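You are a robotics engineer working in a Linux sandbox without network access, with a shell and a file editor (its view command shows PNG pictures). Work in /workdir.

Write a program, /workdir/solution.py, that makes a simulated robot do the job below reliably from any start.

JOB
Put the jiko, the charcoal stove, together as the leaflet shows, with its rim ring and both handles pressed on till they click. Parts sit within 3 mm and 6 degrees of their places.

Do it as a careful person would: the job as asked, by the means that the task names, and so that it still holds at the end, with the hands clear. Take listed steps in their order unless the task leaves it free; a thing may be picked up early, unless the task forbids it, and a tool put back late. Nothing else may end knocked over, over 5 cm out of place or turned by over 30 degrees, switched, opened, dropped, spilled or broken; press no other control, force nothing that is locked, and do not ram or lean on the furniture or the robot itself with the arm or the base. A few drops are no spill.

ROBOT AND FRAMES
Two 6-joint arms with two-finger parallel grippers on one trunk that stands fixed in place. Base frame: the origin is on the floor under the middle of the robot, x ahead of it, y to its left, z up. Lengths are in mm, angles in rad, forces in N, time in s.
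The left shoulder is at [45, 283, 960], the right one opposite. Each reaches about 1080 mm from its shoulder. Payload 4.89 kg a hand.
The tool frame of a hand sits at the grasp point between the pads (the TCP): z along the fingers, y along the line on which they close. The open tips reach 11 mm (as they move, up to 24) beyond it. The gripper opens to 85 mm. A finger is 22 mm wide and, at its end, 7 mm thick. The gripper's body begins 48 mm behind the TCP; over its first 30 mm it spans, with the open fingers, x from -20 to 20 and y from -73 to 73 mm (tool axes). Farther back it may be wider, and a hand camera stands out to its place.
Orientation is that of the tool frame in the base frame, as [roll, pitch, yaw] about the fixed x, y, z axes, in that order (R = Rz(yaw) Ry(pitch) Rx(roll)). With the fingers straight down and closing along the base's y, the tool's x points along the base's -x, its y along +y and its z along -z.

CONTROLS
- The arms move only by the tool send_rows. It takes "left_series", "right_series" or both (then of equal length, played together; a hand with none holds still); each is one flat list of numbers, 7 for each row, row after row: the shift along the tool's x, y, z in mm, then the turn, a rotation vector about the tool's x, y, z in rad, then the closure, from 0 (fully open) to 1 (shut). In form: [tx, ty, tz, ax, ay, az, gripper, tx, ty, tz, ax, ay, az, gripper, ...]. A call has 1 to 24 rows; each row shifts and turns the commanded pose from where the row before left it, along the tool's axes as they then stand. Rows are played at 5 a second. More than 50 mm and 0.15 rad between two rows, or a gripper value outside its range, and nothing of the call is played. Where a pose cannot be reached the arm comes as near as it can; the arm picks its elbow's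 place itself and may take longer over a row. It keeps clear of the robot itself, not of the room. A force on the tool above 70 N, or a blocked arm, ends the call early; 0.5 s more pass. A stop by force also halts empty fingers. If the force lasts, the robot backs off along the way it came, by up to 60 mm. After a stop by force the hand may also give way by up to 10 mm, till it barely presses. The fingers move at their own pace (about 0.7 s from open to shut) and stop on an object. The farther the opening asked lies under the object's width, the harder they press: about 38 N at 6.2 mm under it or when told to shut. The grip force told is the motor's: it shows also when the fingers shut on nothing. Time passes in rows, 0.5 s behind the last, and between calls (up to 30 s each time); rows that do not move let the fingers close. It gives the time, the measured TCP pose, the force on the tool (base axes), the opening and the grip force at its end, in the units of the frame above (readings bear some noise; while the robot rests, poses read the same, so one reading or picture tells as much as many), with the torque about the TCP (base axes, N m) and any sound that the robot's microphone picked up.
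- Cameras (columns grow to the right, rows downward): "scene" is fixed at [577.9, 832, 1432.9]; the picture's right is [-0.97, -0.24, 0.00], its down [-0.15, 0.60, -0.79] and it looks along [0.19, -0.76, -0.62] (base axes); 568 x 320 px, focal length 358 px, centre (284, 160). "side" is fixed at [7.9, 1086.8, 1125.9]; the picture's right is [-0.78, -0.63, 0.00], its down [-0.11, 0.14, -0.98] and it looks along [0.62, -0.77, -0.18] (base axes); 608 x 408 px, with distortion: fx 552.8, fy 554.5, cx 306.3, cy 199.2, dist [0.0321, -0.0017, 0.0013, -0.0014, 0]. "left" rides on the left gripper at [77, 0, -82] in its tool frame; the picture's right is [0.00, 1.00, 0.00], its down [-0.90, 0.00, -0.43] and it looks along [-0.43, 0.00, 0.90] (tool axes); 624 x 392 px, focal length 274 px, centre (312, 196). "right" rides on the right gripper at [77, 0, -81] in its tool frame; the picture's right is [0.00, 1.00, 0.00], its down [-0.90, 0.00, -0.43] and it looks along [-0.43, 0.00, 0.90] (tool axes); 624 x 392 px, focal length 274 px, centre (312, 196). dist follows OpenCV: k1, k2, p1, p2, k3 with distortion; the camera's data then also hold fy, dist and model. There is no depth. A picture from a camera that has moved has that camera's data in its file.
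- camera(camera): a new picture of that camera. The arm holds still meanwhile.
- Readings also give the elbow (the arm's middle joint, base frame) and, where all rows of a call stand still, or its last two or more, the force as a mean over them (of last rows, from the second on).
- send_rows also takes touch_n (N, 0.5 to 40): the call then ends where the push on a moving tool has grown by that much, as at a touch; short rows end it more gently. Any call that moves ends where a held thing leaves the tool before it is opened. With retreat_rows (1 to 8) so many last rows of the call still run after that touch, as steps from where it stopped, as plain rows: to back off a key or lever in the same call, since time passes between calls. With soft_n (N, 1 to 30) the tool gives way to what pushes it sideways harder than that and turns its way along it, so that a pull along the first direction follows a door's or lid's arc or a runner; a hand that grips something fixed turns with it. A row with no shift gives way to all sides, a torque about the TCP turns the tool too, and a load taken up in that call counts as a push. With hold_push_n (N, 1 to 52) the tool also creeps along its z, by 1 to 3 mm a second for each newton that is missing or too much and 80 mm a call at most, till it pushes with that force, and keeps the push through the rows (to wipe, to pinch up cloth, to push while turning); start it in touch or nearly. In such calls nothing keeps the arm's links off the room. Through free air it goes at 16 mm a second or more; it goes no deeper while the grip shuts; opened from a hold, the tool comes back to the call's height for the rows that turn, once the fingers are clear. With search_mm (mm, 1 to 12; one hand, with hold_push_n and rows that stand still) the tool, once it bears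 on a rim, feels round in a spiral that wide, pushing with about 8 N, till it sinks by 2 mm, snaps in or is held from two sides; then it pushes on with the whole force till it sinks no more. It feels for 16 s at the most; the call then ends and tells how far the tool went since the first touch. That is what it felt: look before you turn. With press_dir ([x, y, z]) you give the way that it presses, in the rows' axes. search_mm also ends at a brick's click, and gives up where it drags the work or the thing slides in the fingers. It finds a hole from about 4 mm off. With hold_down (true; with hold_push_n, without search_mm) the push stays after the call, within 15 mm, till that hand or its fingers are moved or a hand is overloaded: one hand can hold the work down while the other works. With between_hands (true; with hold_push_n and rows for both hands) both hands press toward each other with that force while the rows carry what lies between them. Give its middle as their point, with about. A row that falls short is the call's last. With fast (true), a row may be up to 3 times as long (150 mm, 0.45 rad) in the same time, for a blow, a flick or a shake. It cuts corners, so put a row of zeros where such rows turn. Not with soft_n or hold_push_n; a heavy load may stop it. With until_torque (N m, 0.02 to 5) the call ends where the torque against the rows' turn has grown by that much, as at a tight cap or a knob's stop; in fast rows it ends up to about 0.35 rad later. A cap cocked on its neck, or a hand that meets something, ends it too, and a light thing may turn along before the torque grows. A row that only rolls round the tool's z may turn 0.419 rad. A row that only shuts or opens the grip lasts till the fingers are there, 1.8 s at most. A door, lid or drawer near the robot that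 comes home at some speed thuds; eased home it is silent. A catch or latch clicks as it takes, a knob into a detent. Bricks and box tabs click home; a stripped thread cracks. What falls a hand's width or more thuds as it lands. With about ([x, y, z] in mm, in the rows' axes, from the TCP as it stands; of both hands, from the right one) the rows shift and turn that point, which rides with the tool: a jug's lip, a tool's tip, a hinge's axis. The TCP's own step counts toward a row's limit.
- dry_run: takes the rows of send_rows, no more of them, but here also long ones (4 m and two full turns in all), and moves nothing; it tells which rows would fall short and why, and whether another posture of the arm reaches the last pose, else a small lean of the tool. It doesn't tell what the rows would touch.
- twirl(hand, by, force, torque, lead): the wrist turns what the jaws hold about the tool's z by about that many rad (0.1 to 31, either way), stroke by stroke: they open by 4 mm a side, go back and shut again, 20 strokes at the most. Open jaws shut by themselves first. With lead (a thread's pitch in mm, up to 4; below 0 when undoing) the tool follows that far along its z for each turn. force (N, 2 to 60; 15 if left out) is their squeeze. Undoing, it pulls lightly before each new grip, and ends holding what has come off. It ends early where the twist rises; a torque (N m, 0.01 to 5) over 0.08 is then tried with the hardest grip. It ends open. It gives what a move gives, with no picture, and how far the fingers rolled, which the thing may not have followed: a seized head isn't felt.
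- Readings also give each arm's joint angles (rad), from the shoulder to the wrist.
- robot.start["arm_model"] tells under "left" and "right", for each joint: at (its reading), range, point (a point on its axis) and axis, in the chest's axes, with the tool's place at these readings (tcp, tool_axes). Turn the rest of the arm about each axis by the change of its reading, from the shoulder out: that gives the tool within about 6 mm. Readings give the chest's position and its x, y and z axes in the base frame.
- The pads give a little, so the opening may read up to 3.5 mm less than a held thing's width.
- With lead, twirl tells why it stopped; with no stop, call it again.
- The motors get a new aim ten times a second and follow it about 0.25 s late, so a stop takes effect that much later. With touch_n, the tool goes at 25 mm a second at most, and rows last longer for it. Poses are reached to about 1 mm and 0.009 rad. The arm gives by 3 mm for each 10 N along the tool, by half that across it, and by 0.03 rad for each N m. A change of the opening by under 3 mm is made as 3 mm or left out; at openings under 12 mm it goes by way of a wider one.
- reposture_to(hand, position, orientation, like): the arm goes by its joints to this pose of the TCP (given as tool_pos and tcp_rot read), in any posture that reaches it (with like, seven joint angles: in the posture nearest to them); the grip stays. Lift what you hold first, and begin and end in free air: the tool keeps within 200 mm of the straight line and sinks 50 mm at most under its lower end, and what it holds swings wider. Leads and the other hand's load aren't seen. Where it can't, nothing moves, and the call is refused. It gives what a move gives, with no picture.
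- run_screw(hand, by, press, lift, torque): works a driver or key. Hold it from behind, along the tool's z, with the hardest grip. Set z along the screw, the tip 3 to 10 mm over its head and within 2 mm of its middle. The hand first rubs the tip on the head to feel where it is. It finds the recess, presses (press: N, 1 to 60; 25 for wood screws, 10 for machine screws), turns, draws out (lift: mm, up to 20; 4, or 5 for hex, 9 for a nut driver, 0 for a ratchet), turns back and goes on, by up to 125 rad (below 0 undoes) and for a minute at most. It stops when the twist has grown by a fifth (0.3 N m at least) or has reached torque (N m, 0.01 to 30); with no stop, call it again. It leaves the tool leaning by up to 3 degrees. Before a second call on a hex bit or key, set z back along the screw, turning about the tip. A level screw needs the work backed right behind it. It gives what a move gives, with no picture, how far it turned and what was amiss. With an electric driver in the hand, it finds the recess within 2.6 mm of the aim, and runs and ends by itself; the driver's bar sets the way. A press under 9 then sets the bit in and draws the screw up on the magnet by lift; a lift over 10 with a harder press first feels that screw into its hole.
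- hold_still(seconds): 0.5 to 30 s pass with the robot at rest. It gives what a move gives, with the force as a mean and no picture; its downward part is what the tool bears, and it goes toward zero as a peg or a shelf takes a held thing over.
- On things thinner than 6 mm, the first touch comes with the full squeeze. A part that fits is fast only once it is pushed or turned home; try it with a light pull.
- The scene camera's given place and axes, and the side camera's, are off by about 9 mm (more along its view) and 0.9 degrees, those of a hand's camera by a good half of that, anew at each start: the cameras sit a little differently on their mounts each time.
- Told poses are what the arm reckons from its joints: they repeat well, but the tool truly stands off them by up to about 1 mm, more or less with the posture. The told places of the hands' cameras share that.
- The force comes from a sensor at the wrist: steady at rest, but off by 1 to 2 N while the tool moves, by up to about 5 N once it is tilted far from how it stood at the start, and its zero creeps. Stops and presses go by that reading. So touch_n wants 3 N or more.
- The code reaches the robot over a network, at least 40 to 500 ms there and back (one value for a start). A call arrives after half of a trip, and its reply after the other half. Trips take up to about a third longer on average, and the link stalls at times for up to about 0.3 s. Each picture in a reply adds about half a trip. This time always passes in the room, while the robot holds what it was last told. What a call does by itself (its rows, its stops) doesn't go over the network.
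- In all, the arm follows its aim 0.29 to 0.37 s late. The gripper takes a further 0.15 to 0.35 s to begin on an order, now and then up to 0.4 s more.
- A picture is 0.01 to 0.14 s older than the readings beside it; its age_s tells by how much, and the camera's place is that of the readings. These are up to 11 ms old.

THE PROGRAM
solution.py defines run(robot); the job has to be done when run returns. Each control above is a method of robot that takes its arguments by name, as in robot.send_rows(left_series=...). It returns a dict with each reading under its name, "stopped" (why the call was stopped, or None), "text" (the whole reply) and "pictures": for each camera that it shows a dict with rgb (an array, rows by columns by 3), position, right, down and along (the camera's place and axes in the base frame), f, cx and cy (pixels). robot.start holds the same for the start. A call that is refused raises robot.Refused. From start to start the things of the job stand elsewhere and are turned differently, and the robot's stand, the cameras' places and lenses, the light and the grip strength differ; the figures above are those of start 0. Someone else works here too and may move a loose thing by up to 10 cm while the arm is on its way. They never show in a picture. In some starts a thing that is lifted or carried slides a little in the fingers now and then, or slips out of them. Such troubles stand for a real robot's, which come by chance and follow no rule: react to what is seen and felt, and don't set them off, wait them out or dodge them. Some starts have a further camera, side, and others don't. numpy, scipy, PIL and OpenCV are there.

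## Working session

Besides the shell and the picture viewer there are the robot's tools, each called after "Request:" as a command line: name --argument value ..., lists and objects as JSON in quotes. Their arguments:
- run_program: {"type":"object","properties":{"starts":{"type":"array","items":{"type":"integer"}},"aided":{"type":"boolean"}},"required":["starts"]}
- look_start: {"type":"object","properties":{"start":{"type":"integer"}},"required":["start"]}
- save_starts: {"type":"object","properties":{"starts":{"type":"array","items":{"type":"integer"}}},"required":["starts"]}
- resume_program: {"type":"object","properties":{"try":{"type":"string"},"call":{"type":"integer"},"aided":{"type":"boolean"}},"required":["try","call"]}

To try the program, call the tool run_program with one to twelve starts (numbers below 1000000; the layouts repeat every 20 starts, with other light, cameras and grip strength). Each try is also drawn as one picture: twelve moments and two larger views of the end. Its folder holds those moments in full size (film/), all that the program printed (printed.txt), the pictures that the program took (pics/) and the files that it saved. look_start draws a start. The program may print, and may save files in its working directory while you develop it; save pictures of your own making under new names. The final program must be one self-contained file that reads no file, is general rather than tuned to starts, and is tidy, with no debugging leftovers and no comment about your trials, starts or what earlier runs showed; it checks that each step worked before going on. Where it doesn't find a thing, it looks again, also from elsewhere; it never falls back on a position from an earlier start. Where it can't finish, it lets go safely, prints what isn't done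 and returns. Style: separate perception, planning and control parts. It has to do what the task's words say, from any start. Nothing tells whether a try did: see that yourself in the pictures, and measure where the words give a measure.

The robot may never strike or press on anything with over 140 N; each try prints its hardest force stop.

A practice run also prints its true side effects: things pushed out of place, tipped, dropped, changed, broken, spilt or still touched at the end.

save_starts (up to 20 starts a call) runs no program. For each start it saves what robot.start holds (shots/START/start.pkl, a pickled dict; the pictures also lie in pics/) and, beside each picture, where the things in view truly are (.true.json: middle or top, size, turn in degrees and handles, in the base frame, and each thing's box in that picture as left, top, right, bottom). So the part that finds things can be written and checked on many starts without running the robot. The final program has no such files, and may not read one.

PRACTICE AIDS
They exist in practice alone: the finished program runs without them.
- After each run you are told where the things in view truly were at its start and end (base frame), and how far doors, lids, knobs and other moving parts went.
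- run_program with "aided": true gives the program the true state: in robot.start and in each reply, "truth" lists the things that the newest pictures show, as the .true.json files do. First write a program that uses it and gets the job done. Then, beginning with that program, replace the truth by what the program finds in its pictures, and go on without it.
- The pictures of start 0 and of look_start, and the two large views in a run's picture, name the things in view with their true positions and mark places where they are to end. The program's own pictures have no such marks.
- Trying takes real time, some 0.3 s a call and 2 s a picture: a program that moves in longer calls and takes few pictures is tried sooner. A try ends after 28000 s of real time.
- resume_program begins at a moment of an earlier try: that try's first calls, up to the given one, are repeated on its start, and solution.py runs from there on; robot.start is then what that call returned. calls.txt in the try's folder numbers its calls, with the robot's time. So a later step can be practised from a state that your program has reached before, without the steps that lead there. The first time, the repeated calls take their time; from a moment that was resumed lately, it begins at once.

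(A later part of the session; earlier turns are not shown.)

View /workdir/runs/014_start1/film.png

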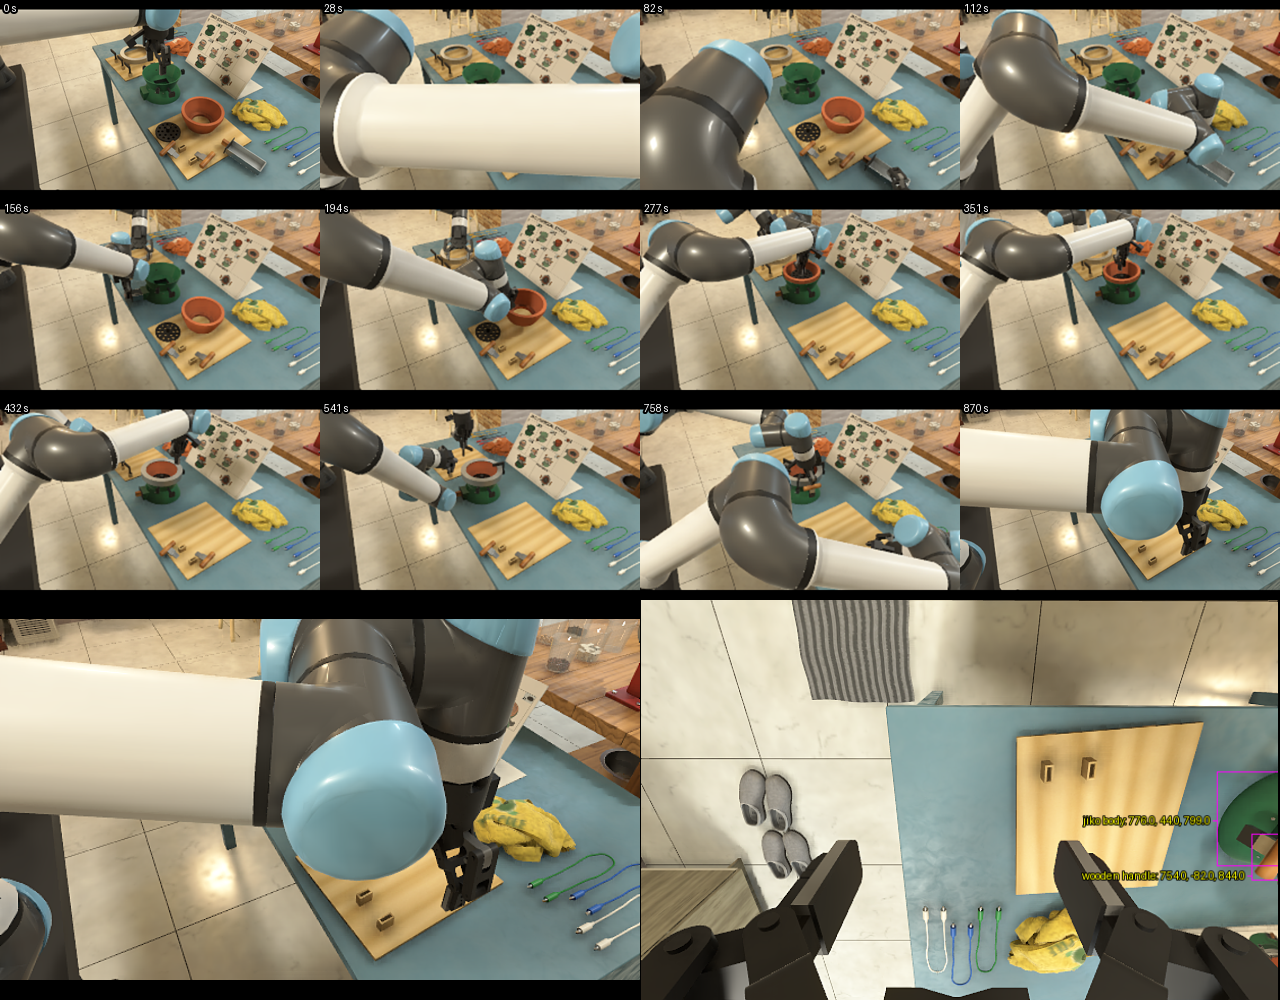

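```bash
cd /workdir; cat src/40_perception.py
```

```text
# =====================================================================================
# Perception: colours, searching for a thing, fitting its edges
# =====================================================================================

# Mean and spread of each material's redness, blueness and brightness, relative to the table top.
TINTS = {"table": ((0.0, 0.01, 0.0), (0.03, 0.035, 0.25)),
         "board": ((0.173, -0.46, 0.15), (0.025, 0.06, 0.3)),
         "wood": ((0.307, -0.55, -0.15), (0.032, 0.13, 0.3)),
         "clay": ((0.6, -0.49, -0.35), (0.06, 0.09, 0.33)),
         "green": ((-0.55, -0.42, -0.62), (0.14, 0.08, 0.27)),
         "steel": ((0.18, -0.09, 0.15), (0.025, 0.08, 0.35)),
         "black": ((0.2, -0.17, -1.0), (0.06, 0.09, 0.33))}
ANY_TINT, OUTSIDE = -1, -2
TINT_NUMBERS = {name: number for number, name in enumerate(TINTS)}
HALO = 9.0  # how far round a thing its tint should no longer show
RECOGNISED, SURE = 0.5, 0.72  # likenesses at which a thing counts as seen, and as seen beyond doubt


def tint_numbers(shape, mirror=ANY_TINT):
    """The tint of each solid of a shape, then OUTSIDE (for a ray that hits none). Mirroring ones get the given tint."""
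    numbers = {**TINT_NUMBERS, "mirror": mirror, None: ANY_TINT}
    return np.array([numbers[solid.tint] for solid in shape.solids] + [OUTSIDE])


def unblocked(blockers, eye, points, slack=3.0):
    """Which points can be seen from the eye past the blockers, each a (shape, pose)."""
    reach = np.linalg.norm(points - eye, axis=1)
    rays = (points - eye) / reach[:, None]
    free = np.ones(len(points), bool)
    for shape, place in blockers:
        free &= shape.cast(apply(inv(place), eye), rays @ place[:3, :3])[0] > reach - slack
    return free


class Picture:
    """A picture from a hand's camera, with where the robot stood when it was taken."""

    def __init__(self, photo, arm, arms):
        self.arm, self.tool, self.opening = arm, arm.pose, arm.width
        self.focal, self.centre = float(photo["f"]), np.array([photo["cx"], photo["cy"]]) - 0.5
        self.rgb = np.ascontiguousarray(photo["rgb"], np.uint8)
        if photo.get("dist") is not None:
            lens = [np.array([[self.focal, 0, self.centre[0]], [0, fy, self.centre[1]], [0, 0, 1]])
                    for fy in (photo.get("fy", self.focal), self.focal)]
            self.rgb = cv2.undistort(self.rgb, lens[0], np.array(photo["dist"], float), None, lens[1])
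        self.size = np.array(self.rgb.shape[1::-1])
        self.robot = [(fingers_shape(round(arm.width)), arm.pose)]
        self.robot += [placed for other in arms if other is not arm for placed in other.shapes()]
        self.nudge = np.eye(4)  # how far the camera truly was from where the arm reckoned

    @property
    def camera(self):
        return self.tool @ self.arm.mount @ self.nudge

    def shades(self):
        return np.sqrt(self.rgb.astype(np.float32) + 4) * 16

    def tints(self):
        """For each tint and pixel, the chance (0 to 255) that the pixel shows it."""
        red, green, blue = np.log((cv2.GaussianBlur(self.rgb.astype(np.float32), (3, 3), 0.6) + 6)
                                  / np.float32(self.arm.table_colour + 6)).transpose(2, 0, 1)
        features = red - green + (blue - green) / 2, blue - green, (red + green + blue) / 3
        odds = np.array([1 / np.square(np.square(1 + sum(((f - m) / s) ** 2 for f, m, s in zip(features, mean, spread)) / 5))
                         / float(np.prod(spread)) for mean, spread in TINTS.values()])
        return (255 * odds / (odds.sum(axis=0) + 0.1)).astype(np.uint8)

    def project(self, points):
        """The pixels of points, as (columns, rows), and which of the points are in view."""
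        back = inv(self.camera).astype(points.dtype)
        q = (back[:3, :3] @ points.reshape(-1, 3).T + back[:3, 3:]).reshape(3, *points.shape[:-1])
        u, v = (q[i] / np.maximum(q[2], 1) * self.focal + float(self.centre[i]) for i in (0, 1))
        return (u, v), (q[2] > 20) & (u > 3) & (v > 3) & (u < self.size[0] - 4) & (v < self.size[1] - 4)

    def indices(self, pixels):
        """The places of pixels in the flattened picture."""
        u, v = (np.clip(along + 0.5, 0, float(size - 1)).astype(np.int32) for along, size in zip(pixels, self.size))
        return v * self.size[0] + u

    def chance(self, tint, pixels):
        return self.tints.take(tint * self.size.prod() + self.indices(pixels)) / np.float32(255)

    def cover(self, shapes):
        """A mask of the pixels that the shapes, each a (shape, pose), cover."""
        v, u = np.mgrid[2:self.size[1] + 5:5, 2:self.size[0] + 5:5]
        rays = np.stack([u - self.centre[0], v - self.centre[1], np.full(u.shape, self.focal)], axis=-1).reshape(-1, 3)
        covered = ~unblocked(shapes, self.camera[:3, 3], apply(self.camera, rays * 10)).reshape(u.shape)
        return cv2.resize(np.uint8(covered), None, fx=5, fy=5)[:self.size[1], :self.size[0]]


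def table_colour(pictures, height):
    """The colour of the blue-green table top in these pictures."""
    ground = np.array(list(itertools.product(range(550, 1000, 8), range(-650, 650, 8), [height])), float)
    colours = []
    for picture in pictures:
        pixels, seen = picture.project(ground)
        colours.append(cv2.blur(picture.rgb, (5, 5)).reshape(-1, 3)[picture.indices(pixels)[seen]])
    colours = np.concatenate(colours).astype(float)
    red, green, blue = colours.T
    blueness = np.where((blue > 0.8 * green) & (green > 35), (blue + green) / (2 * red + 1), 0)
    return np.median(colours[blueness > np.percentile(blueness, 95) - 0.14], axis=0)


class Outline:
    """The edges of a thing that a picture should show, matched to the edges that it does show."""

    def __init__(self, picture, thing, others):
        shape = thing.kind.shape
        eye = apply(inv(thing.pose), picture.camera[:3, 3])
        points, tangents = shape.edges(eye, int(np.clip(np.linalg.norm(eye - shape.middle) * 4 / picture.focal, 2, 7)))
        keep = picture.project(apply(thing.pose, points))[1]
        keep &= np.linalg.norm(np.cross(unit(points - eye), tangents), axis=1) > 0.2
        keep[keep] = unblocked([(shape, np.eye(4))], eye, points[keep], 0.5)
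        points, tangents = points[keep], tangents[keep]
        aside = unit(np.cross(points - eye, tangents)) * np.linalg.norm(points - eye, axis=1)[:, None] / picture.focal
        blockers = picture.robot + [(other.kind.shape, other.pose) for other in others if other is not thing]
        keep = unblocked(blockers, picture.camera[:3, 3], apply(thing.pose, np.concatenate(
            [points - 2 * aside, points + 2 * aside]))).reshape(2, -1).all(axis=0)
        self.picture, self.thing, self.points, self.tangents = picture, thing, points[keep], tangents[keep]
        self.sides = [tint_numbers(shape)[shape.cast(eye, unit(self.points + way * aside[keep] - eye))[1]] for way in (-1.2, 1.2)]
        self.is_crease = ((self.sides[0] == self.sides[1]) | (np.minimum(*self.sides) == ANY_TINT))

    def match(self, reach):
        """Per edge point: pixels to the matching edge, trust in it, and how the pixel moves with thing and camera."""
        picture = self.picture
        relative = inv(picture.camera) @ self.thing.pose
        q = apply(relative, self.points)
        normals = unit(np.cross(q, self.tangents @ relative[:3, :3].T)[:, :2])
        steps = np.arange(-reach - 2, reach + 2.01, 0.5)
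        lines = (q[:, :2] / q[:, 2:] * picture.focal + picture.centre)[:, None] + steps[:, None] * normals[:, None]
        along = normals[:, None, ::-1] * [1, -1]
        profile = sum(cv2.remap(picture.shades, np.float32(lines + k * along), None, cv2.INTER_CUBIC,
                                borderMode=cv2.BORDER_REPLICATE) for k in (-1.5, 0, 1.5)) / 3
        slope = np.linalg.norm(profile[:, 4:-2] - profile[:, 2:-4], axis=2)
        before, strength, after = slope[:, :-2], slope[:, 1:-1], slope[:, 2:]
        agreement = 1.0
        for own, facing, pixels in ((*self.sides, lines[:, :-8]), (*self.sides[::-1], lines[:, 8:])):
            tint = np.where(own == OUTSIDE, facing, own)[:, None]
            chance = picture.chance(np.maximum(tint, 0), (pixels[..., 0], pixels[..., 1]))
            agreement = agreement * np.where(tint < 0, 0.7, np.where(own[:, None] == OUTSIDE, 1 - chance, chance))
        score = np.minimum(strength, 28) * (0.25 + agreement) * np.exp(-(steps[4:-4] / reach) ** 2)
        score *= (strength > before) & (strength >= after)
        best = np.arange(len(q)), score.argmax(axis=1)
        a, b, c = before[best], strength[best], after[best]
        offset = steps[4:-4][best[1]] + np.clip(0.25 * (a - c) / np.minimum(a - 2 * b + c, -1e-6), -0.25, 0.25)
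        trust = np.clip((b - 4) / 12, 0, 1) * (0.4 + 0.6 * agreement[best]) * (score[best] > 0)
        pull = np.column_stack([normals, -(normals * q[:, :2]).sum(axis=1) / q[:, 2]]) * picture.focal / q[:, 2:]
        local = pull @ relative[:3, :3]
        return (offset, trust, np.hstack([local, np.cross(self.points - self.thing.kind.shape.middle, local)]),
                -np.hstack([pull, np.cross(q, pull)]))


def spread(mm, degrees, axes=np.eye(4)):
    """How unsure a pose is, as a matrix that turns six unit errors into a twist.

    The standard deviations, one number or one for each axis, hold along and about the given axes.
    """
    rotation, lever = axes[:3, :3], np.cross(axes[:3, 3], axes[:3, :3].T).T
    return np.block([[rotation, lever], [0 * rotation, rotation]]) * np.r_[
        np.broadcast_to(mm, 3), np.radians(np.broadcast_to(degrees, 3))]


def fit(doubts, pictures, others, reaches=(6, 4, 2.5, 2, 1.5), shake=None, mounts=()):
    """Moves things till their edges lie on those in the pictures.

    doubts: for each thing to move, the spread of its present pose; others: things that may hide them;
    shake: for some pictures, the spread of the camera's pose, if it is less sure than usual;
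    mounts: arms whose cameras' mounts are fitted too.
    """
    spreads = {**doubts, **{p: spread(0.5, 0.08) for p in pictures}, **(shake or {}), **{a: spread(5, 0.6) for a in mounts}}
    slots = {item: np.arange(6 * i, 6 * i + 6) for i, item in enumerate(spreads)}
    stiffness = block_diag(*[np.linalg.inv(s @ s.T) for s in spreads.values()])
    moved = np.zeros(len(stiffness))
    for picture in pictures:
        picture.nudge = np.eye(4)
    for number, reach in enumerate(reaches):
        if number in (0, len(reaches) // 2):
            outlines = [Outline(picture, thing, [*others, *doubts]) for picture in pictures for thing in doubts]
        terms = []
        for outline in (o for o in outlines if len(o.points) > 3):
            offset, trust, by_thing, by_camera = outline.match(reach)
            items = [(outline.thing, by_thing), (outline.picture, by_camera), (outline.picture.arm, by_camera)]
            items = [(slots[item], rate) for item, rate in items if item in slots]
            terms.append((offset, trust * np.where(outline.is_crease, 0.5, 1),
                          np.concatenate([s for s, _ in items]), np.hstack([rate for _, rate in items])))
        step = np.zeros(len(moved))
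        for scale in reach * np.array([1, 0.7, 0.5, 0.4, 0.35, 0.35]):
            matrix, vector = stiffness.copy(), -stiffness @ moved
            for offset, trust, slot, rate in terms:
                weighted = rate.T * (2 * trust / (1 + ((offset - rate @ step[slot]) / scale) ** 2) ** 2)
                matrix[np.ix_(slot, slot)] += weighted @ rate
                vector[slot] += weighted @ offset
            step = np.linalg.solve(matrix, vector)
        moved += step
        for thing in doubts:
            thing.pose = thing.pose @ about(thing.kind.shape.middle, twist(step[slots[thing]]))
        for picture in pictures:
            picture.nudge = picture.nudge @ twist(step[slots[picture]])
        for arm in mounts:
            arm.mount = arm.mount @ twist(step[slots[arm]])


def likeness(thing, pictures, others):
    """How well the pictures show the thing where it is believed to be.

    Gives a share, from 0 (not at all) to 1, and the support: by how much the edges seen outweigh those missed.
    """
    shape = thing.kind.shape
    points, normals, which = shape.skin(shape.radius / 14)
    tints = tint_numbers(shape)[which]
    points, normals = apply(thing.pose, points), normals @ thing.pose[:3, :3].T
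    blockers = [(shape, thing.pose)] + [(other.kind.shape, other.pose) for other in others if other is not thing]
    edges, colours, support = np.array([0.0, 4.0]), np.array([0.0, 1.0]), 0.0
    for picture in pictures:
        outline = Outline(picture, thing, others)
        if len(outline.points) <= 3:
            continue
        offset, trust = outline.match(2.5)[:2]
        met = (np.abs(offset) < 1) & (trust > 0.1)
        edges += met[~outline.is_crease].sum(), (~outline.is_crease).sum()
        support += (met * np.sqrt(trust) * (1 - offset ** 2 / 2) - np.where(outline.is_crease, 0.25, 0.4)).sum()
        eye = picture.camera[:3, 3]
        pixels, seen = picture.project(points)
        facing = (unit(eye - points) * normals).sum(axis=1)
        seen &= (facing > 0.1) & (tints >= 0)
        seen[seen] = unblocked(blockers + picture.robot, eye, points[seen], 1.0)
        colours += picture.chance(np.maximum(tints, 0), pixels)[seen] @ facing[seen], facing[seen].sum()
    return edges[0] / edges[1] * min(1.0, 1.5 * colours[0] / colours[1]), support


def overlap(a, b):
    """Whether two things would take up much of the same room."""
    if a.kind is b.kind:
        return np.linalg.norm(a.middle - b.middle) < 0.4 * a.kind.shape.radius
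    if {a.kind, b.kind} == {BODY, PAN}:  # the pan's room is no part of the body's shape
        return False
    return (b.kind.shape.distance(apply(inv(b.pose), a.points(300))) < -4).mean() > 0.1


def sample_tints(shape, count, usable=True):
    """Some of the usable points of the skin, their normals and their tints; even small patches of a tint get a good share."""
    points, normals, which = shape.skin(shape.radius / 18)
    tints = tint_numbers(shape, TINT_NUMBERS["steel"])[which]
    share = usable * (tints >= 0) / np.sqrt(np.bincount(tints + 1)[tints + 1])
    chosen = np.random.default_rng(0).choice(len(points), count, p=share / share.sum())
    return points[chosen], normals[chosen], tints[chosen]


def probes(shape, count):
    """Points just under the surface, and the tints that should show there."""
    points, normals, tints = sample_tints(shape, count)
    return points - 0.8 * normals, tints


def halo(shape, count, way):
    """Points beside a shape that lies this way, and the tints that should not show there."""
    points, normals, _ = shape.skin(shape.radius / 18)
    overhead = shape.middle + 5000 * way[2, :3]
    beside = np.isinf(shape.cast(overhead, unit(points + 0.6 * HALO * normals - overhead))[0])
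    points, normals, tints = sample_tints(shape, count, beside)
    return points + HALO * normals, tints


class Search:
    """Finds things by their colours in several pictures, passing over what is known to be there.

    table: the height that nothing lies under; top: if given, the outline outside which nothing is looked at.
    """

    def __init__(self, pictures, known, table, top=None):
        self.pictures, self.known, self.table = pictures, [], table
        self.open = [np.ones(picture.rgb.shape[:2], bool) if top is None else
                     cv2.erode(picture.cover([(Shape(top), shift(z=table))]), np.ones((5, 5))) > 0 for picture in pictures]
        for mask, picture in zip(self.open, pictures):
            mask &= cv2.dilate(picture.cover(picture.robot), np.ones((5, 5))) == 0
        self.dice = np.random.default_rng(0)
        self.pass_over(known)

    def pass_over(self, things):
        self.known += things
        shapes = [(thing.kind.shape, thing.pose) for thing in things if thing.kind not in BOARDS]
        for mask, picture in zip(self.open, self.pictures if shapes else ()):
            mask &= cv2.dilate(picture.cover(shapes), np.ones((5, 5))) == 0

    def evidence(self, tint, points):
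        """The chance that the points have the tint, going by the pictures that show them."""
        points, total, views = np.float32(points), np.float32(0), np.float32(0.5)
        for mask, picture in zip(self.open, self.pictures):
            pixels, seen = picture.project(points)
            seen &= mask.take(picture.indices(pixels))
            total, views = total + seen * picture.chance(tint, pixels), views + seen
        return total / views

    def top_view(self, tint, grid, height):
        return self.evidence(tint, np.insert(grid, 2, height, axis=-1))

    def patches(self, tint, height, joining):
        """The wide level patches of a tint, each as points; gaps of up to `joining` mm don't part them."""
        grid = np.stack(np.meshgrid(np.arange(300.0, 1150, 4), np.arange(-900.0, 900, 4), indexing="ij"), axis=-1)
        tinted = cv2.morphologyEx(np.uint8(self.top_view(TINT_NUMBERS[tint], grid, height) > 0.45), cv2.MORPH_OPEN, np.ones((3, 3)))
        labels = cv2.connectedComponents(cv2.dilate(tinted, np.ones((joining // 4 + 1,) * 2)))[1]
        sizes = np.bincount(labels.ravel(), tinted.ravel())
        return [np.float32(grid[(labels == label) & (tinted > 0)]) for label in np.flatnonzero(sizes > 400)]

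    def table_top(self):
        """The outline of the table top within the arms' reach."""
        hull = cv2.convexHull(np.concatenate(self.patches("table", self.table, 0)))
        return cv2.approxPolyDP(hull, 5, True)[:, 0].astype(float)

    def boards(self, shake):
        """The boards on which the parts are laid out."""
        rectangles = [cv2.minAreaRect(patch) for patch in self.patches("board", self.table + BOARD_THICKNESS, 60)]
        tries = [max((self.judge(kind, shift(*centre, self.table) @ turn(Z, yaw) @ twin, spread(4, (0.3, 0.3, 3)), shake)
                      for kind in BOARDS for twin in around(Z, 90)), key=first) for centre, _, yaw in rectangles]
        return [best for best in tries if best[1] > RECOGNISED]

    def sweep(self, kind, area, floors):
        """The spots inside the area (a polygon) where the kind may lie on one of the floors, the likeliest first.

        Each spot comes as a list of poses, one for each way of lying that fits there.
        """
        cell = float(np.clip(kind.shape.radius / 14, 3.5, 8))
        rim = int((kind.shape.radius + HALO) / cell) + 2
        xs, ys = (np.arange(low - rim * cell, high + rim * cell, cell) for low, high in zip(area.min(axis=0), area.max(axis=0)))
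        grid = np.stack(np.meshgrid(xs, ys, indexing="ij"), axis=-1)
        inner = grid[rim:-rim, rim:-rim]
        view = functools.cache(lambda tint, level: self.top_view(tint, grid, self.table + level * 2 * cell) ** 2)
        best = np.full((len(kind.resting), *inner.shape[:2]), -np.inf)
        choice, places = np.zeros(best.shape, int), []
        for w, way in enumerate(kind.resting):
            samples = [(*probes(kind.shape, 60), 1 / 60), (*halo(kind.shape, 30, way), -0.6 / 30)]
            for floor, yaw in itertools.product(floors, [0] if kind.is_round and abs(way[2, 2]) > 0.99 else range(0, 360, 12)):
                place = turn(Z, yaw) @ way
                places.append(shift(*-apply(place, kind.shape.middle)[:2], floor) @ place)
                total = np.zeros(inner.shape[:2], np.float32)
                for points, tints, weight in samples:
                    for (x, y, z), tint in zip(apply(places[-1], points), tints):
                        i, j = rim + round(x / cell), rim + round(y / cell)
                        total += weight * view(tint, round((z - self.table) / (2 * cell)))[i:i + len(total), j:j + total.shape[1]]
                choice[w][total > best[w]] = len(places) - 1
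                best[w] = np.maximum(best[w], total)
        best[:, ~Prism([area], 0, 1).encloses(inner.reshape(-1, 2)).reshape(inner.shape[:2])] = -np.inf
        while best.max() > 0.03:
            peak = np.unravel_index(best.argmax(), best.shape)[1:]
            near = np.linalg.norm(inner - inner[peak], axis=-1) < 0.8 * kind.shape.radius
            tops = [(score[near].max(), score[near].argmax(), chosen[near]) for score, chosen in zip(best, choice)]
            yield [shift(*inner[near][i]) @ places[chosen[i]] for score, i, chosen in tops if score > 0.7 * best.max()]
            best[:, near] = -np.inf

    def polish(self, kind, place, doubt, turns=()):
        """The pose near this one whose colours fit best, found by varying the best tries again and again."""
        points, tints = probes(kind.shape, 150)
        centred_on = pose(kind.shape.middle)

        def merit(poses):
            p = apply_each(poses, points)
            return self.evidence(tints, p).sum(axis=1) - np.maximum(self.table - 2 - p[..., 2].min(axis=1), 0)

        variants = np.array([np.eye(4), *turns])
        parents, count = place @ variants, 120
        for generation in range(10):
            steps = self.dice.normal(size=(count, 6)) @ doubt.T * self.dice.uniform(0.1, 1, (count, 1)) * 0.85 ** generation
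            changes = np.tile(np.eye(4), (count, 1, 1))
            changes[:, :3, 3], changes[:, :3, :3] = steps[:, :3], Rotation.from_rotvec(steps[:, 3:]).as_matrix()
            children = parents[self.dice.integers(len(parents), size=count)] @ centred_on @ changes @ inv(centred_on)
            children = np.concatenate([parents, children, parents[0] @ variants])
            parents = children[np.argsort(-merit(children))[:8]]
        return parents[0]

    def judge(self, kind, place, doubt, shake=None):
        """Fits a thing to the pictures from this pose on. Gives its support, its likeness and the thing."""
        thing = Thing(kind, place)
        pictures = [picture for picture in self.pictures if picture.project(thing.points())[1].mean() > 0.2]
        fit({thing: doubt}, pictures, self.known, (6, 4, 2.5, 1.5),
            shake=None if shake is None else dict.fromkeys(pictures, shake))
        if thing.points(300)[:, 2].min() < self.table - 6 or any(overlap(thing, other) for other in self.known):
            return -np.inf, 0.0, thing
        return *likeness(thing, pictures, self.known)[::-1], thing

    def identify(self, kind, places, doubt, shake=None):
        """Judges these poses and those near them with the best colours, then the twins of the best. Gives the best of all."""
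        places = [*places, *(self.polish(kind, place, doubt, kind.turns) for place in places)]
        best = max((self.judge(kind, place, doubt, shake) for place in places), key=first)
        twins = [self.judge(kind, best[2].pose @ twin, doubt, shake) for twin in (UPRIGHT, *kind.twins) if best[1] > 0.25]
        return max([best, *twins], key=first)

    def find(self, kind, area, floors, count=1, guesses=(), shake=None):
        """Up to `count` things of this kind that the pictures show well, each with its support and likeness."""
        found = []
        doubt = spread((6, 6, min(6, 5 * kind.tilt) + np.ptp(floors) / 12), (kind.tilt, kind.tilt, 10))
        for places in itertools.chain(guesses, itertools.islice(self.sweep(kind, area, floors), count + 4)):
            best = self.identify(kind, places, doubt, shake)
            rivals = [other for other in found if overlap(best[2], other[2])]
            if best[1] > RECOGNISED and all(best[0] > other[0] for other in rivals):
                found = sorted([best, *(other for other in found if other not in rivals)], key=first, reverse=True)[:count]
            if len(found) == count and all(share > SURE for _, share, _ in found):
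                break
        return found
```

```bash
cd /workdir; cat src/10_geometry.py; cat dev/kin.py; cat dev/rp.py; cat mk.sh; ls runs; ls runs/014_start1
```

```text
# =====================================================================================
# Geometry: poses (4 x 4 matrices, mm) and solids
# =====================================================================================

X, Y, Z = np.eye(3)


def unit(v):
    v = np.asarray(v, float)
    return v / np.maximum(np.linalg.norm(v, axis=-1, keepdims=True), 1e-12)


def pose(position=(0, 0, 0), rotation=None):
    t = np.eye(4)
    t[:3, 3] = position
    if rotation is not None:
        t[:3, :3] = rotation
    return t


def shift(x=0.0, y=0.0, z=0.0):
    return pose((x, y, z))


def turn(axis, degrees):
    return pose(rotation=cv2.Rodrigues(unit(axis) * np.radians(degrees))[0])


def twist(v):
    """The pose of a shift (mm) and a rotation vector (rad), given as six numbers."""
    return pose(v[:3], cv2.Rodrigues(np.asarray(v[3:], float))[0])


def untwist(t):
    return np.r_[t[:3, 3], Rotation.from_matrix(t[:3, :3]).as_rotvec()]


def frame(position, z, x):
    """The pose with this z axis whose x axis is as near to x as it can be."""
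    z = unit(z)
    x = unit(np.asarray(x, float) - z * np.dot(x, z))
    return pose(position, np.column_stack([x, np.cross(z, x), z]))


def inv(t):
    return pose(-t[:3, :3].T @ t[:3, 3], t[:3, :3].T)


def about(point, change):
    return pose(point) @ change @ pose(-np.asarray(point, float))


def apply(t, points):
    return np.asarray(points, float) @ t[:3, :3].T + t[:3, 3]


def apply_each(poses, points):
    """The points as each of several poses puts them: an array poses by points by 3."""
    return points @ poses[:, :3, :3].transpose(0, 2, 1) + poses[:, None, :3, 3]


def heading(degrees):
    return np.array([np.cos(np.radians(degrees)), np.sin(np.radians(degrees)), 0.0])


def bearing(v):
    return np.degrees(np.arctan2(v[1], v[0]))


def wrap(degrees):
    return (degrees + 180.0) % 360.0 - 180.0


def angle_between(a, b):
    return np.degrees(np.arccos(np.clip(np.dot(unit(a), unit(b)), -1, 1)))


def gap(a, b):
    """How far two poses are apart: (mm, degrees)."""
    d = untwist(inv(a) @ b)
    return np.linalg.norm(d[:3]), np.degrees(np.linalg.norm(d[3:]))


def blend(a, b, s):
    return a @ twist(untwist(inv(a) @ b) * s)


def along_line(a, b, spacing):
    n = max(1, int(np.linalg.norm(b - a) / spacing + 0.4))
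    points = a + np.outer((np.arange(n) + 0.5) / n, b - a)
    return points, np.tile(unit(b - a), (n, 1))


def within(centres, radii, points):
    """For each ball that holds some of the points: its number and theirs."""
    inside = cdist(np.reshape(centres, (-1, 3)), points, "sqeuclidean") < np.square(radii)[:, None]
    return [(i, np.flatnonzero(inside[i])) for i in np.flatnonzero(inside.any(axis=1))]


class Solid:
    """A solid made from a plane outline (one or more closed loops), placed in its part."""

    def __init__(self, loops, place, tint):
        loops = [np.asarray(loop, float) for loop in loops]
        self.a = np.concatenate(loops)
        self.b = np.concatenate([np.roll(loop, -1, axis=0) for loop in loops])
        self.place = np.eye(4) if place is None else place
        self.back = inv(self.place)
        self.tint = tint

    def moved(self, by):
        other = copy.copy(self)
        other.place = by @ self.place
        other.back = inv(other.place)
        return other

    def encloses(self, q):
        a, b = self.a, self.b
        rise = np.where(b[:, 1] == a[:, 1], 1e-9, b[:, 1] - a[:, 1])
        spans = (a[:, 1] > q[:, 1:]) != (b[:, 1] > q[:, 1:])
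        left = q[:, :1] < a[:, 0] + (q[:, 1:] - a[:, 1]) * (b[:, 0] - a[:, 0]) / rise
        return (spans & left).sum(axis=1) % 2 == 1

    def outline_distance(self, q):
        side = self.b - self.a
        offset = q[:, None] - self.a
        s = np.clip((offset * side).sum(axis=2) / (side * side).sum(axis=1), 0, 1)
        d = np.sqrt(((offset - s[..., None] * side) ** 2).sum(axis=2).min(axis=1))
        return np.where(self.encloses(q), -d, d)

    def outline_points(self, spacing):
        """Points along the outline and its outward normals there."""
        points, tangents = map(np.concatenate, zip(*(along_line(a, b, spacing) for a, b in zip(self.a, self.b))))
        normals = tangents[:, ::-1] * [1, -1]
        normals[self.encloses(points + 0.02 * normals)] *= -1
        return points, normals


class Prism(Solid):
    """An outline in x, y drawn out along z."""

    def __init__(self, loops, z0, z1, place=None, tint=None):
        super().__init__(loops, place, tint)
        self.z0, self.z1 = z0, z1
        self.low, self.high = np.r_[self.a.min(axis=0), z0], np.r_[self.a.max(axis=0), z1]

    def edges(self, eye, spacing):
        return self.creases(spacing)

    @functools.lru_cache(maxsize=1000)
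    def creases(self, spacing):
        lines = []
        for a, b in zip(self.a, self.b):
            lines += [(np.r_[a, z], np.r_[b, z]) for z in (self.z0, self.z1)]
            lines.append((np.r_[a, self.z0], np.r_[a, self.z1]))
        return [tuple(map(np.concatenate, zip(*(along_line(a, b, spacing) for a, b in lines))))]

    def skin(self, spacing):
        rim, normals = self.outline_points(spacing)
        xs, ys, zs = (along_line(self.low, self.high, spacing * np.linalg.norm(self.high - self.low) / size)[0][:, i]
                      for i, size in enumerate(self.high - self.low))
        cap = np.array(list(itertools.product(xs, ys)))
        cap = cap[self.encloses(cap)]
        sides = [(np.insert(rim, 2, z, axis=1), np.insert(normals, 2, 0, axis=1)) for z in zs]
        return sides + [(np.insert(cap, 2, z, axis=1), np.tile(n, (len(cap), 1))) for z, n in ((self.z0, -Z), (self.z1, Z))]

    def first_hit(self, eye, rays):
        side, offset = self.b - self.a, self.a - eye[:2]
        det = rays[:, :1] * side[:, 1] - rays[:, 1:2] * side[:, 0]
        det = np.where(np.abs(det) < 1e-12, 1e-12, det)
        t = (offset[:, 0] * side[:, 1] - offset[:, 1] * side[:, 0]) / det
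        s = (offset[:, 0] * rays[:, 1:2] - offset[:, 1] * rays[:, :1]) / det
        z = eye[2] + t * rays[:, 2:]
        nearest = np.where((t > 0) & (s >= 0) & (s <= 1) & (z >= self.z0) & (z <= self.z1), t, np.inf).min(axis=1)
        for level in (self.z0, self.z1):
            t = (level - eye[2]) / np.where(np.abs(rays[:, 2]) < 1e-12, 1e-12, rays[:, 2])
            hit = (t > 0) & self.encloses(eye[:2] + t[:, None] * rays[:, :2])
            nearest = np.minimum(nearest, np.where(hit, t, np.inf))
        return nearest

    def distance(self, p):
        d = self.outline_distance(p[:, :2])
        h = np.maximum(self.z0 - p[:, 2], p[:, 2] - self.z1)
        return np.minimum(np.maximum(d, h), 0) + np.hypot(np.maximum(d, 0), np.maximum(h, 0))


class Lathe(Solid):
    """An outline in radius, z turned about z."""

    def __init__(self, profile, place=None, tint=None):
        super().__init__([profile], place, tint)
        radius = self.a[:, 0].max()
        self.low = np.array([-radius, -radius, self.a[:, 1].min()])
        self.high = np.array([radius, radius, self.a[:, 1].max()])

    def edges(self, eye, spacing):
        found = []
        for (r0, z0), (r1, z1) in zip(self.a, self.b):
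            if r0 <= 0:
                continue
            phi = np.linspace(0, 2 * np.pi, max(8, int(2 * np.pi * r0 / spacing)), endpoint=False)
            c, s = np.cos(phi), np.sin(phi)
            found.append((np.column_stack([r0 * c, r0 * s, np.full_like(c, z0)]), np.column_stack([-s, c, 0 * c])))
            if r1 > 0 and abs(z1 - z0) > 3:
                grazing = (r0 + (r1 - r0) * (eye[2] - z0) / (z1 - z0)) / max(np.hypot(eye[0], eye[1]), 1e-9)
                if abs(grazing) < 1:
                    for sign in (-1, 1):
                        out = heading(bearing(eye) + sign * np.degrees(np.arccos(grazing)))
                        found.append(along_line(out * r0 + Z * z0, out * r1 + Z * z1, spacing))
        return found

    def skin(self, spacing):
        found = []
        for (r, z), (outward, upward) in zip(*self.outline_points(spacing)):
            if r >= 0:
                phi = np.linspace(0, 2 * np.pi, max(1, round(2 * np.pi * r / spacing)), endpoint=False)
                out = np.column_stack([np.cos(phi), np.sin(phi), 0 * phi])
                found.append((r * out + z * Z, outward * out + upward * Z))
        return found

    def first_hit(self, eye, rays):
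        nearest = np.full(len(rays), np.inf)
        flat = rays[:, 0] ** 2 + rays[:, 1] ** 2
        mixed = rays[:, :2] @ eye[:2]
        start = eye[:2] @ eye[:2]
        for (r0, z0), (r1, z1) in zip(self.a, self.b):
            if abs(z1 - z0) < 1e-6:
                t = (z0 - eye[2]) / np.where(np.abs(rays[:, 2]) < 1e-12, 1e-12, rays[:, 2])
                r2 = flat * t * t + 2 * mixed * t + start
                hit = (t > 0) & (r2 >= min(r0, r1) ** 2) & (r2 <= max(r0, r1) ** 2)
                nearest = np.minimum(nearest, np.where(hit, t, np.inf))
            elif r0 + r1 > 0:
                slope = (r1 - r0) / (z1 - z0)
                r, dr = r0 + slope * (eye[2] - z0), slope * rays[:, 2]
                qa, qb, qc = flat - dr * dr, mixed - r * dr, start - r * r
                qa = np.where(np.abs(qa) < 1e-12, 1e-12, qa)
                square = qb * qb - qa * qc
                for sign in (-1, 1):
                    t = (-qb + sign * np.sqrt(np.maximum(square, 0))) / qa
                    z = eye[2] + t * rays[:, 2]
                    hit = (square > 1e-3 * np.abs(qa)) & (t > 0) & (z >= min(z0, z1)) & (z <= max(z0, z1))
                    nearest = np.minimum(nearest, np.where(hit, t, np.inf))
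        return nearest

    def distance(self, p):
        return self.outline_distance(np.column_stack([np.hypot(p[:, 0], p[:, 1]), p[:, 2]]))


def rectangle(x0, x1, y0, y1):
    return [(x0, y0), (x1, y0), (x1, y1), (x0, y1)]


def centred(width, length):
    return rectangle(-width / 2, width / 2, -length / 2, length / 2)


def box(x0, x1, y0, y1, z0, z1, place=None, tint=None):
    return Prism([rectangle(x0, x1, y0, y1)], z0, z1, place, tint)


def rod(radius, z0, z1, place=None, tint=None):
    return Lathe([(-radius, z0), (radius, z0), (radius, z1), (-radius, z1)], place, tint)


def sleeve(outer, inner, z0, z1, place=None, tint=None):
    return Prism([centred(*outer), centred(*inner)], z0, z1, place, tint)


def strip(a, b, thickness):
    """The outline of a bar from one plane point to another."""
    along = unit(np.subtract(b, a)) * thickness / 2
    across = along[::-1] * [1, -1]
    return [a - along + across, b + along + across, b + along - across, a - along - across]


class Shape:
    """A rigid thing: a union of solids."""

    def __init__(self, *solids):
        self.solids = solids
        corners = np.array([apply(s.place, list(itertools.product(*zip(s.low, s.high)))) for s in solids])
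        self.centres, self.radii = corners.mean(axis=1), np.linalg.norm(corners[:, 0] - corners[:, -1], axis=1) / 2
        self.low, self.high = corners.min(axis=(0, 1)), corners.max(axis=(0, 1))
        self.middle = (self.low + self.high) / 2
        self.radius = np.linalg.norm(self.high - self.low) / 2

    def edges(self, eye, spacing):
        """Points and directions of all creases and of the outline as seen from the eye."""
        points, tangents = [], []
        for solid in self.solids:
            for p, t in solid.edges(apply(solid.back, eye), spacing):
                points.append(apply(solid.place, p))
                tangents.append(t @ solid.place[:3, :3].T)
        return np.concatenate(points), np.concatenate(tangents)

    @functools.lru_cache(maxsize=200)
    def skin(self, spacing):
        """Points all over the surface, the normals there and the solids that they lie on."""
        points, normals, which = [], [], []
        for i, solid in enumerate(self.solids):
            for p, n in solid.skin(spacing):
                points.append(apply(solid.place, p))
                normals.append(n @ solid.place[:3, :3].T)
                which.append(np.full(len(p), i))
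        points, normals, which = map(np.concatenate, (points, normals, which))
        outside = self.distance(points + 0.3 * normals) > 0
        return points[outside], normals[outside], which[outside]

    def cast(self, eye, rays):
        """For unit rays from the eye: the distance to the first hit and the solid hit (-1: none)."""
        nearest, which = np.full(len(rays), np.inf), np.full(len(rays), -1)
        for i, solid in enumerate(self.solids):
            start, local = apply(solid.back, eye), rays @ solid.place[:3, :3]
            to_middle = (solid.low + solid.high) / 2 - start
            near = np.flatnonzero(to_middle @ to_middle - (local @ to_middle) ** 2
                                  <= ((solid.high - solid.low) ** 2).sum() / 4)
            if len(near):
                t = solid.first_hit(start, local[near])
                nearer = t < nearest[near]
                nearest[near[nearer]], which[near[nearer]] = t[nearer], i
        return nearest, which

    def distance(self, points, far=30.0):
        """Signed distance of points from the surface; `far` for all that are farther away."""
        d = np.full(len(points), far)
        for i, near in within(self.centres, self.radii + far, points):
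            solid = self.solids[i]
            p = apply(solid.back, points[near])
            close = ((p > solid.low - far) & (p < solid.high + far)).all(axis=1)
            if close.any():
                d[near[close]] = np.minimum(d[near[close]], solid.distance(p[close]))
        return d



# kinematic stand-in with perfect perception: exercises planners and job logic
import sys,time,pickle,glob,json
src=''.join(open(f).read() for f in sorted(glob.glob('/workdir/src/*.py')))
exec(compile(src,'sol','exec'))
np.set_printoptions(precision=1,suppress=True,linewidth=200)
sys.path.insert(0,'/workdir/dev'); from lay import truth
KINDS={'jiko body':BODY,'ash pan':PAN,'clay liner':LINER,'iron grate':GRATE,'rim ring':RING,'pot rest':REST,'wooden handle':HANDLE,'liner board':BOARDS[0],'rim board':BOARDS[1]}
MID={'jiko body':(0,6.9,59),'ash pan':(0,51.5,19),'wooden handle':(0,0,-21)}
def mid(n): return np.array(MID.get(n,KINDS[n].shape.middle))
def things(n):
    out=[]
    for t in truth(n):
        if t['name'] in KINDS:
            R=turn(Z,t['yaw'])
            if t['name']=='wooden handle': R=R@turn(Y,t['tilt'])
            th=Thing(KINDS[t['name']],shift(*t['centre'])@R@shift(*-mid(t['name'])))
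            if th.kind is HANDLE: th.pose=shift(z=max(0,740-th.points(999)[:,2].min()))@th.pose
            out.append(th)
    return out
class Fake:
    class Refused(Exception): pass
    def __init__(s,n):
        s.start=pickle.load(open(f'/workdir/shots/{n}/start.pkl','rb')); s.st=dict(s.start); s.t=0; s.calls=0; s.pics=0; s.cl={'left':0,'right':0}; s.want={}
    def camera(s,camera): s.pics+=1; return dict(pictures=s.start['pictures'])
    def send_rows(s,**k):
        s.calls+=1; s.st=dict(s.st); s.st['heard']=[]
        for h in('left','right'):
            if h+'_series' in k:
                p=np.array(s.st[h+'_tool_pos']); R=Rotation.from_euler('xyz',s.st[h+'_tcp_rot']); rows=np.reshape(k[h+'_series'],(-1,7)); assert len(rows)<=24
                for r in rows:
                    assert np.linalg.norm(r[:3])<=50 and np.linalg.norm(r[3:6])<=.15,r
                    p=p+R.apply(r[:3]); R=R*Rotation.from_rotvec(r[3:6])
                s.st[h+'_tool_pos']=p; s.st[h+'_tcp_rot']=R.as_euler('xyz'); s.st[h+'_width']=85.3*(1-rows[-1,6]) if rows[-1,6]<1 else s.want.get(h,0)
        s.t+=len(rows)*.2+.8
        return s.st
def timed(name):
    f=globals()[name]
    def g(*a,**k):
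        t=time.process_time(); r=f(*a,**k); t=time.process_time()-t; CPU[name]=CPU.get(name,0)+t
        if r is None and name not in('plan_stand','plan_meeting','plan_handover'): print('      ',name,'-> None',f'{t:.1f}s')
        return r
    globals()[name]=g
CPU={}
for nm in 'plan_route plan_view plan_pick plan_seating plan_hands plan_stand plan_carry plan_handover plan_exit'.split(): timed(nm)
def desc(arm,T): q=arm.angles(T)[0]; return f"{arm.side[0]} {T[:3,3]} lean {angle_between(T[:3,2],-Z):.0f} slack {arm.slack(T)[0]:.2f}"
class KJob(Job):
    def picture(s,arm):
        s.driver.robot.pics+=1
        class P: camera=arm.pose@arm.mount
        return P
    def close_in(s,thing,hands,earlier=()):
        for a,g in hands.items():
            s.driver.robot.want[a.side]=g.width
            if V: print(f'   grip {thing.kind.name:10s} w{g.width:.0f} pt {g.point} ',desc(a,thing.pose@g.tool))
        Job.close_in(s,thing,hands,earlier)
    def insert(s,f):
        arm,seat,place=f.arm,f.seat,f.place
        T=s.world.body.pose@seat.before(seat.short)@place@arm.grip.tool
        if V: print(f'   seat {seat.kind.name:10s}',desc(arm,T),'room',Obstacles(s.world,arm,partner=()).clearance(T))
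        Job.insert(s,f)
    def watch(s,h,seat,poses,pics=()):
        Job.watch(s,h,seat,poses,pics); o=s.world.other(h); c=o.pose@o.mount; tip=apply(s.world.body.pose@seat.before(seat.entry)@seat.poses[0],seat.tip); a=unit(tip-c[:3,3]); b=unit(tip-(h.pose@h.mount)[:3,3])
        if V: print(f'        watch d {np.linalg.norm(tip-c[:3,3]):.0f} off-axis {angle_between(a,c[:3,2]):.0f} elev {90-angle_between(a,-Z):.0f} between {angle_between(a,b):.0f}')
    def attempt(s,step,*a):
        try: return step(*a)
        except Setback as e: print('   SETBACK',e); return e
World.track=World.locate=lambda s,t,p:True
World.refine=lambda *a:None
Driver.press=lambda s,a,w,m:True
V=int(os.environ.get('V',0)) if (os:=__import__('os')) else 0
def setup(n,edit=None):
    def rs(s,p):
        s.things=things(n); s.body=next(t for t in s.things if t.kind is BODY); s.table=740.; s.far=max(1000,s.body.pose[0,3]+120)
        e=580 if min(t.pose[0,3] for t in s.things if t.kind in BOARDS)<800 else 632
        s.top=Prism([rectangle(e,1300,-660,660)],-1,0); s.move(s.body,s.body.pose)
        if edit: edit(s)
    World.read_scene=rs
if __name__=='__main__':
  for n in map(int,sys.argv[1:]):
    if not any(t.kind in BOARDS for t in things(n)): continue
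    print('layout',n); setup(n); CPU.clear(); f=Fake(n); j=KJob(f); j.run(); b=j.world.body.pose
    print(f'   t {f.t:.0f} calls {f.calls} pics {f.pics} body {b[:2,3]} {bearing(b[:3,0]):.0f} cpu',{k[5:]:round(v) for k,v in CPU.items()})
# offline replay of logged perception calls
import sys,time,pickle,glob,json,os
exec(compile(''.join(open(f).read() for f in sorted(glob.glob('/workdir/src/*.py'))),'sol','exec'))
_w=open('/workdir/dev/wrap.py').read(); exec(_w[:_w.index('class Spy')])
_l=open('/workdir/dev/lib.py').read(); exec('from PIL import Image,ImageDraw\n'+_l[_l.index('def overlay'):_l.index('def calibrated')])
class Run:
    def __init__(s,name):
        s.dir=f'/workdir/runs/{name}'; d=pickle.load(open(s.dir+'/log.pkl','rb')); s.pics,s.log=d['pics'],d['log']
        fs=[f for f in sorted(glob.glob(s.dir+'/pics/*.png'),key=lambda f:int(os.path.basename(f).split('_')[0])) if not os.path.basename(f).startswith('000') and ('left' in f or 'right' in f)]
        s.files=fs[len(fs)-s.pics[-1]['n']:] if len(fs)>=s.pics[-1]['n'] else fs
    def picture(s,i,w):
        d=s.pics[i]; keep=[(a.pose,a.width) for a in w.arms]
        for a,(p,wd) in zip(w.arms,d['arms']): a.pose,a.width=p,wd
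        p=Picture(dict(d['cam'],rgb=np.array(Image.open(s.files[d['n']-1]).convert('RGB'))),w.arms[d['side']=='right'],w.arms); p.id=i; p.truth=d['truth']
        for a,(q,wd) in zip(w.arms,keep): a.pose,a.width=q,wd
        return p
    def load(s,e):
        w=World([Arm('left'),Arm('right')]); restore(w,copy.deepcopy(e['state'])); ps=[]
        def dec(x):
            if isinstance(x,tuple): 
                if x[0]=='pic': ps.append(s.picture(x[1],w)); return ps[-1]
                return w.things[x[1]] if x[0]=='thing' else ALLK[x[1]]
            return [dec(y) for y in x] if isinstance(x,list) else x
        a=dec(e['args']); D.truth=list({(t['name'],tuple(t['centre'])):t for p in ps for t in p.truth}.values())
        return w,a,ps
    def at(s,call,name=None,k=0): return [e for e in s.log if e['call']==call and name in(None,e['name'])][k]
    def after(s,e): return s.log[min([i for i,x in enumerate(s.log) if x is e][0]+1,len(s.log)-1)]
def truth_thing(kind,i=0):
    t=[t for t in D.truth if t['name']==NAMES[kind]][i]
    return Thing(kind,shift(*t['centre'])@turn(Z,t['yaw'])@shift(*-np.array(MID.get(kind,kind.shape.middle))))
def raw(p,c,size,S=2,gamma=.75): return overlay(p,[],S,(c,size),gamma)
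#!/bin/sh
cd /workdir; cat src/*.py > solution.py; [ "$1" = final ] || cat dev/wrap.py >> solution.py; python -m py_compile solution.py
002_start0
003_start1
004_start1
005_start1
006_start1
007_start1
008_start1
009_start1
010_start10
010_start13
010_start14
010_start2
011_start103
011_start104
011_start105
011_start106
011_start107
011_start108
011_start109
011_start112
011_start115
011_start116
011_start117
011_start119
012_start0
012_start1
012_start13
012_start5
013_start13
014_start1
014_start13
calls.txt
film
film.png
log.pkl
pics
printed.txt
solution.py
state_109.pkl
state_120.pkl
state_158.pkl
state_171.pkl
state_211.pkl
state_226.pkl
state_250.pkl
state_26.pkl
state_264.pkl
state_287.pkl
state_299.pkl
state_321.pkl
state_336.pkl
state_348.pkl
state_36.pkl
state_375.pkl
state_386.pkl
state_400.pkl
state_51.pkl
state_77.pkl
state_90.pkl
```

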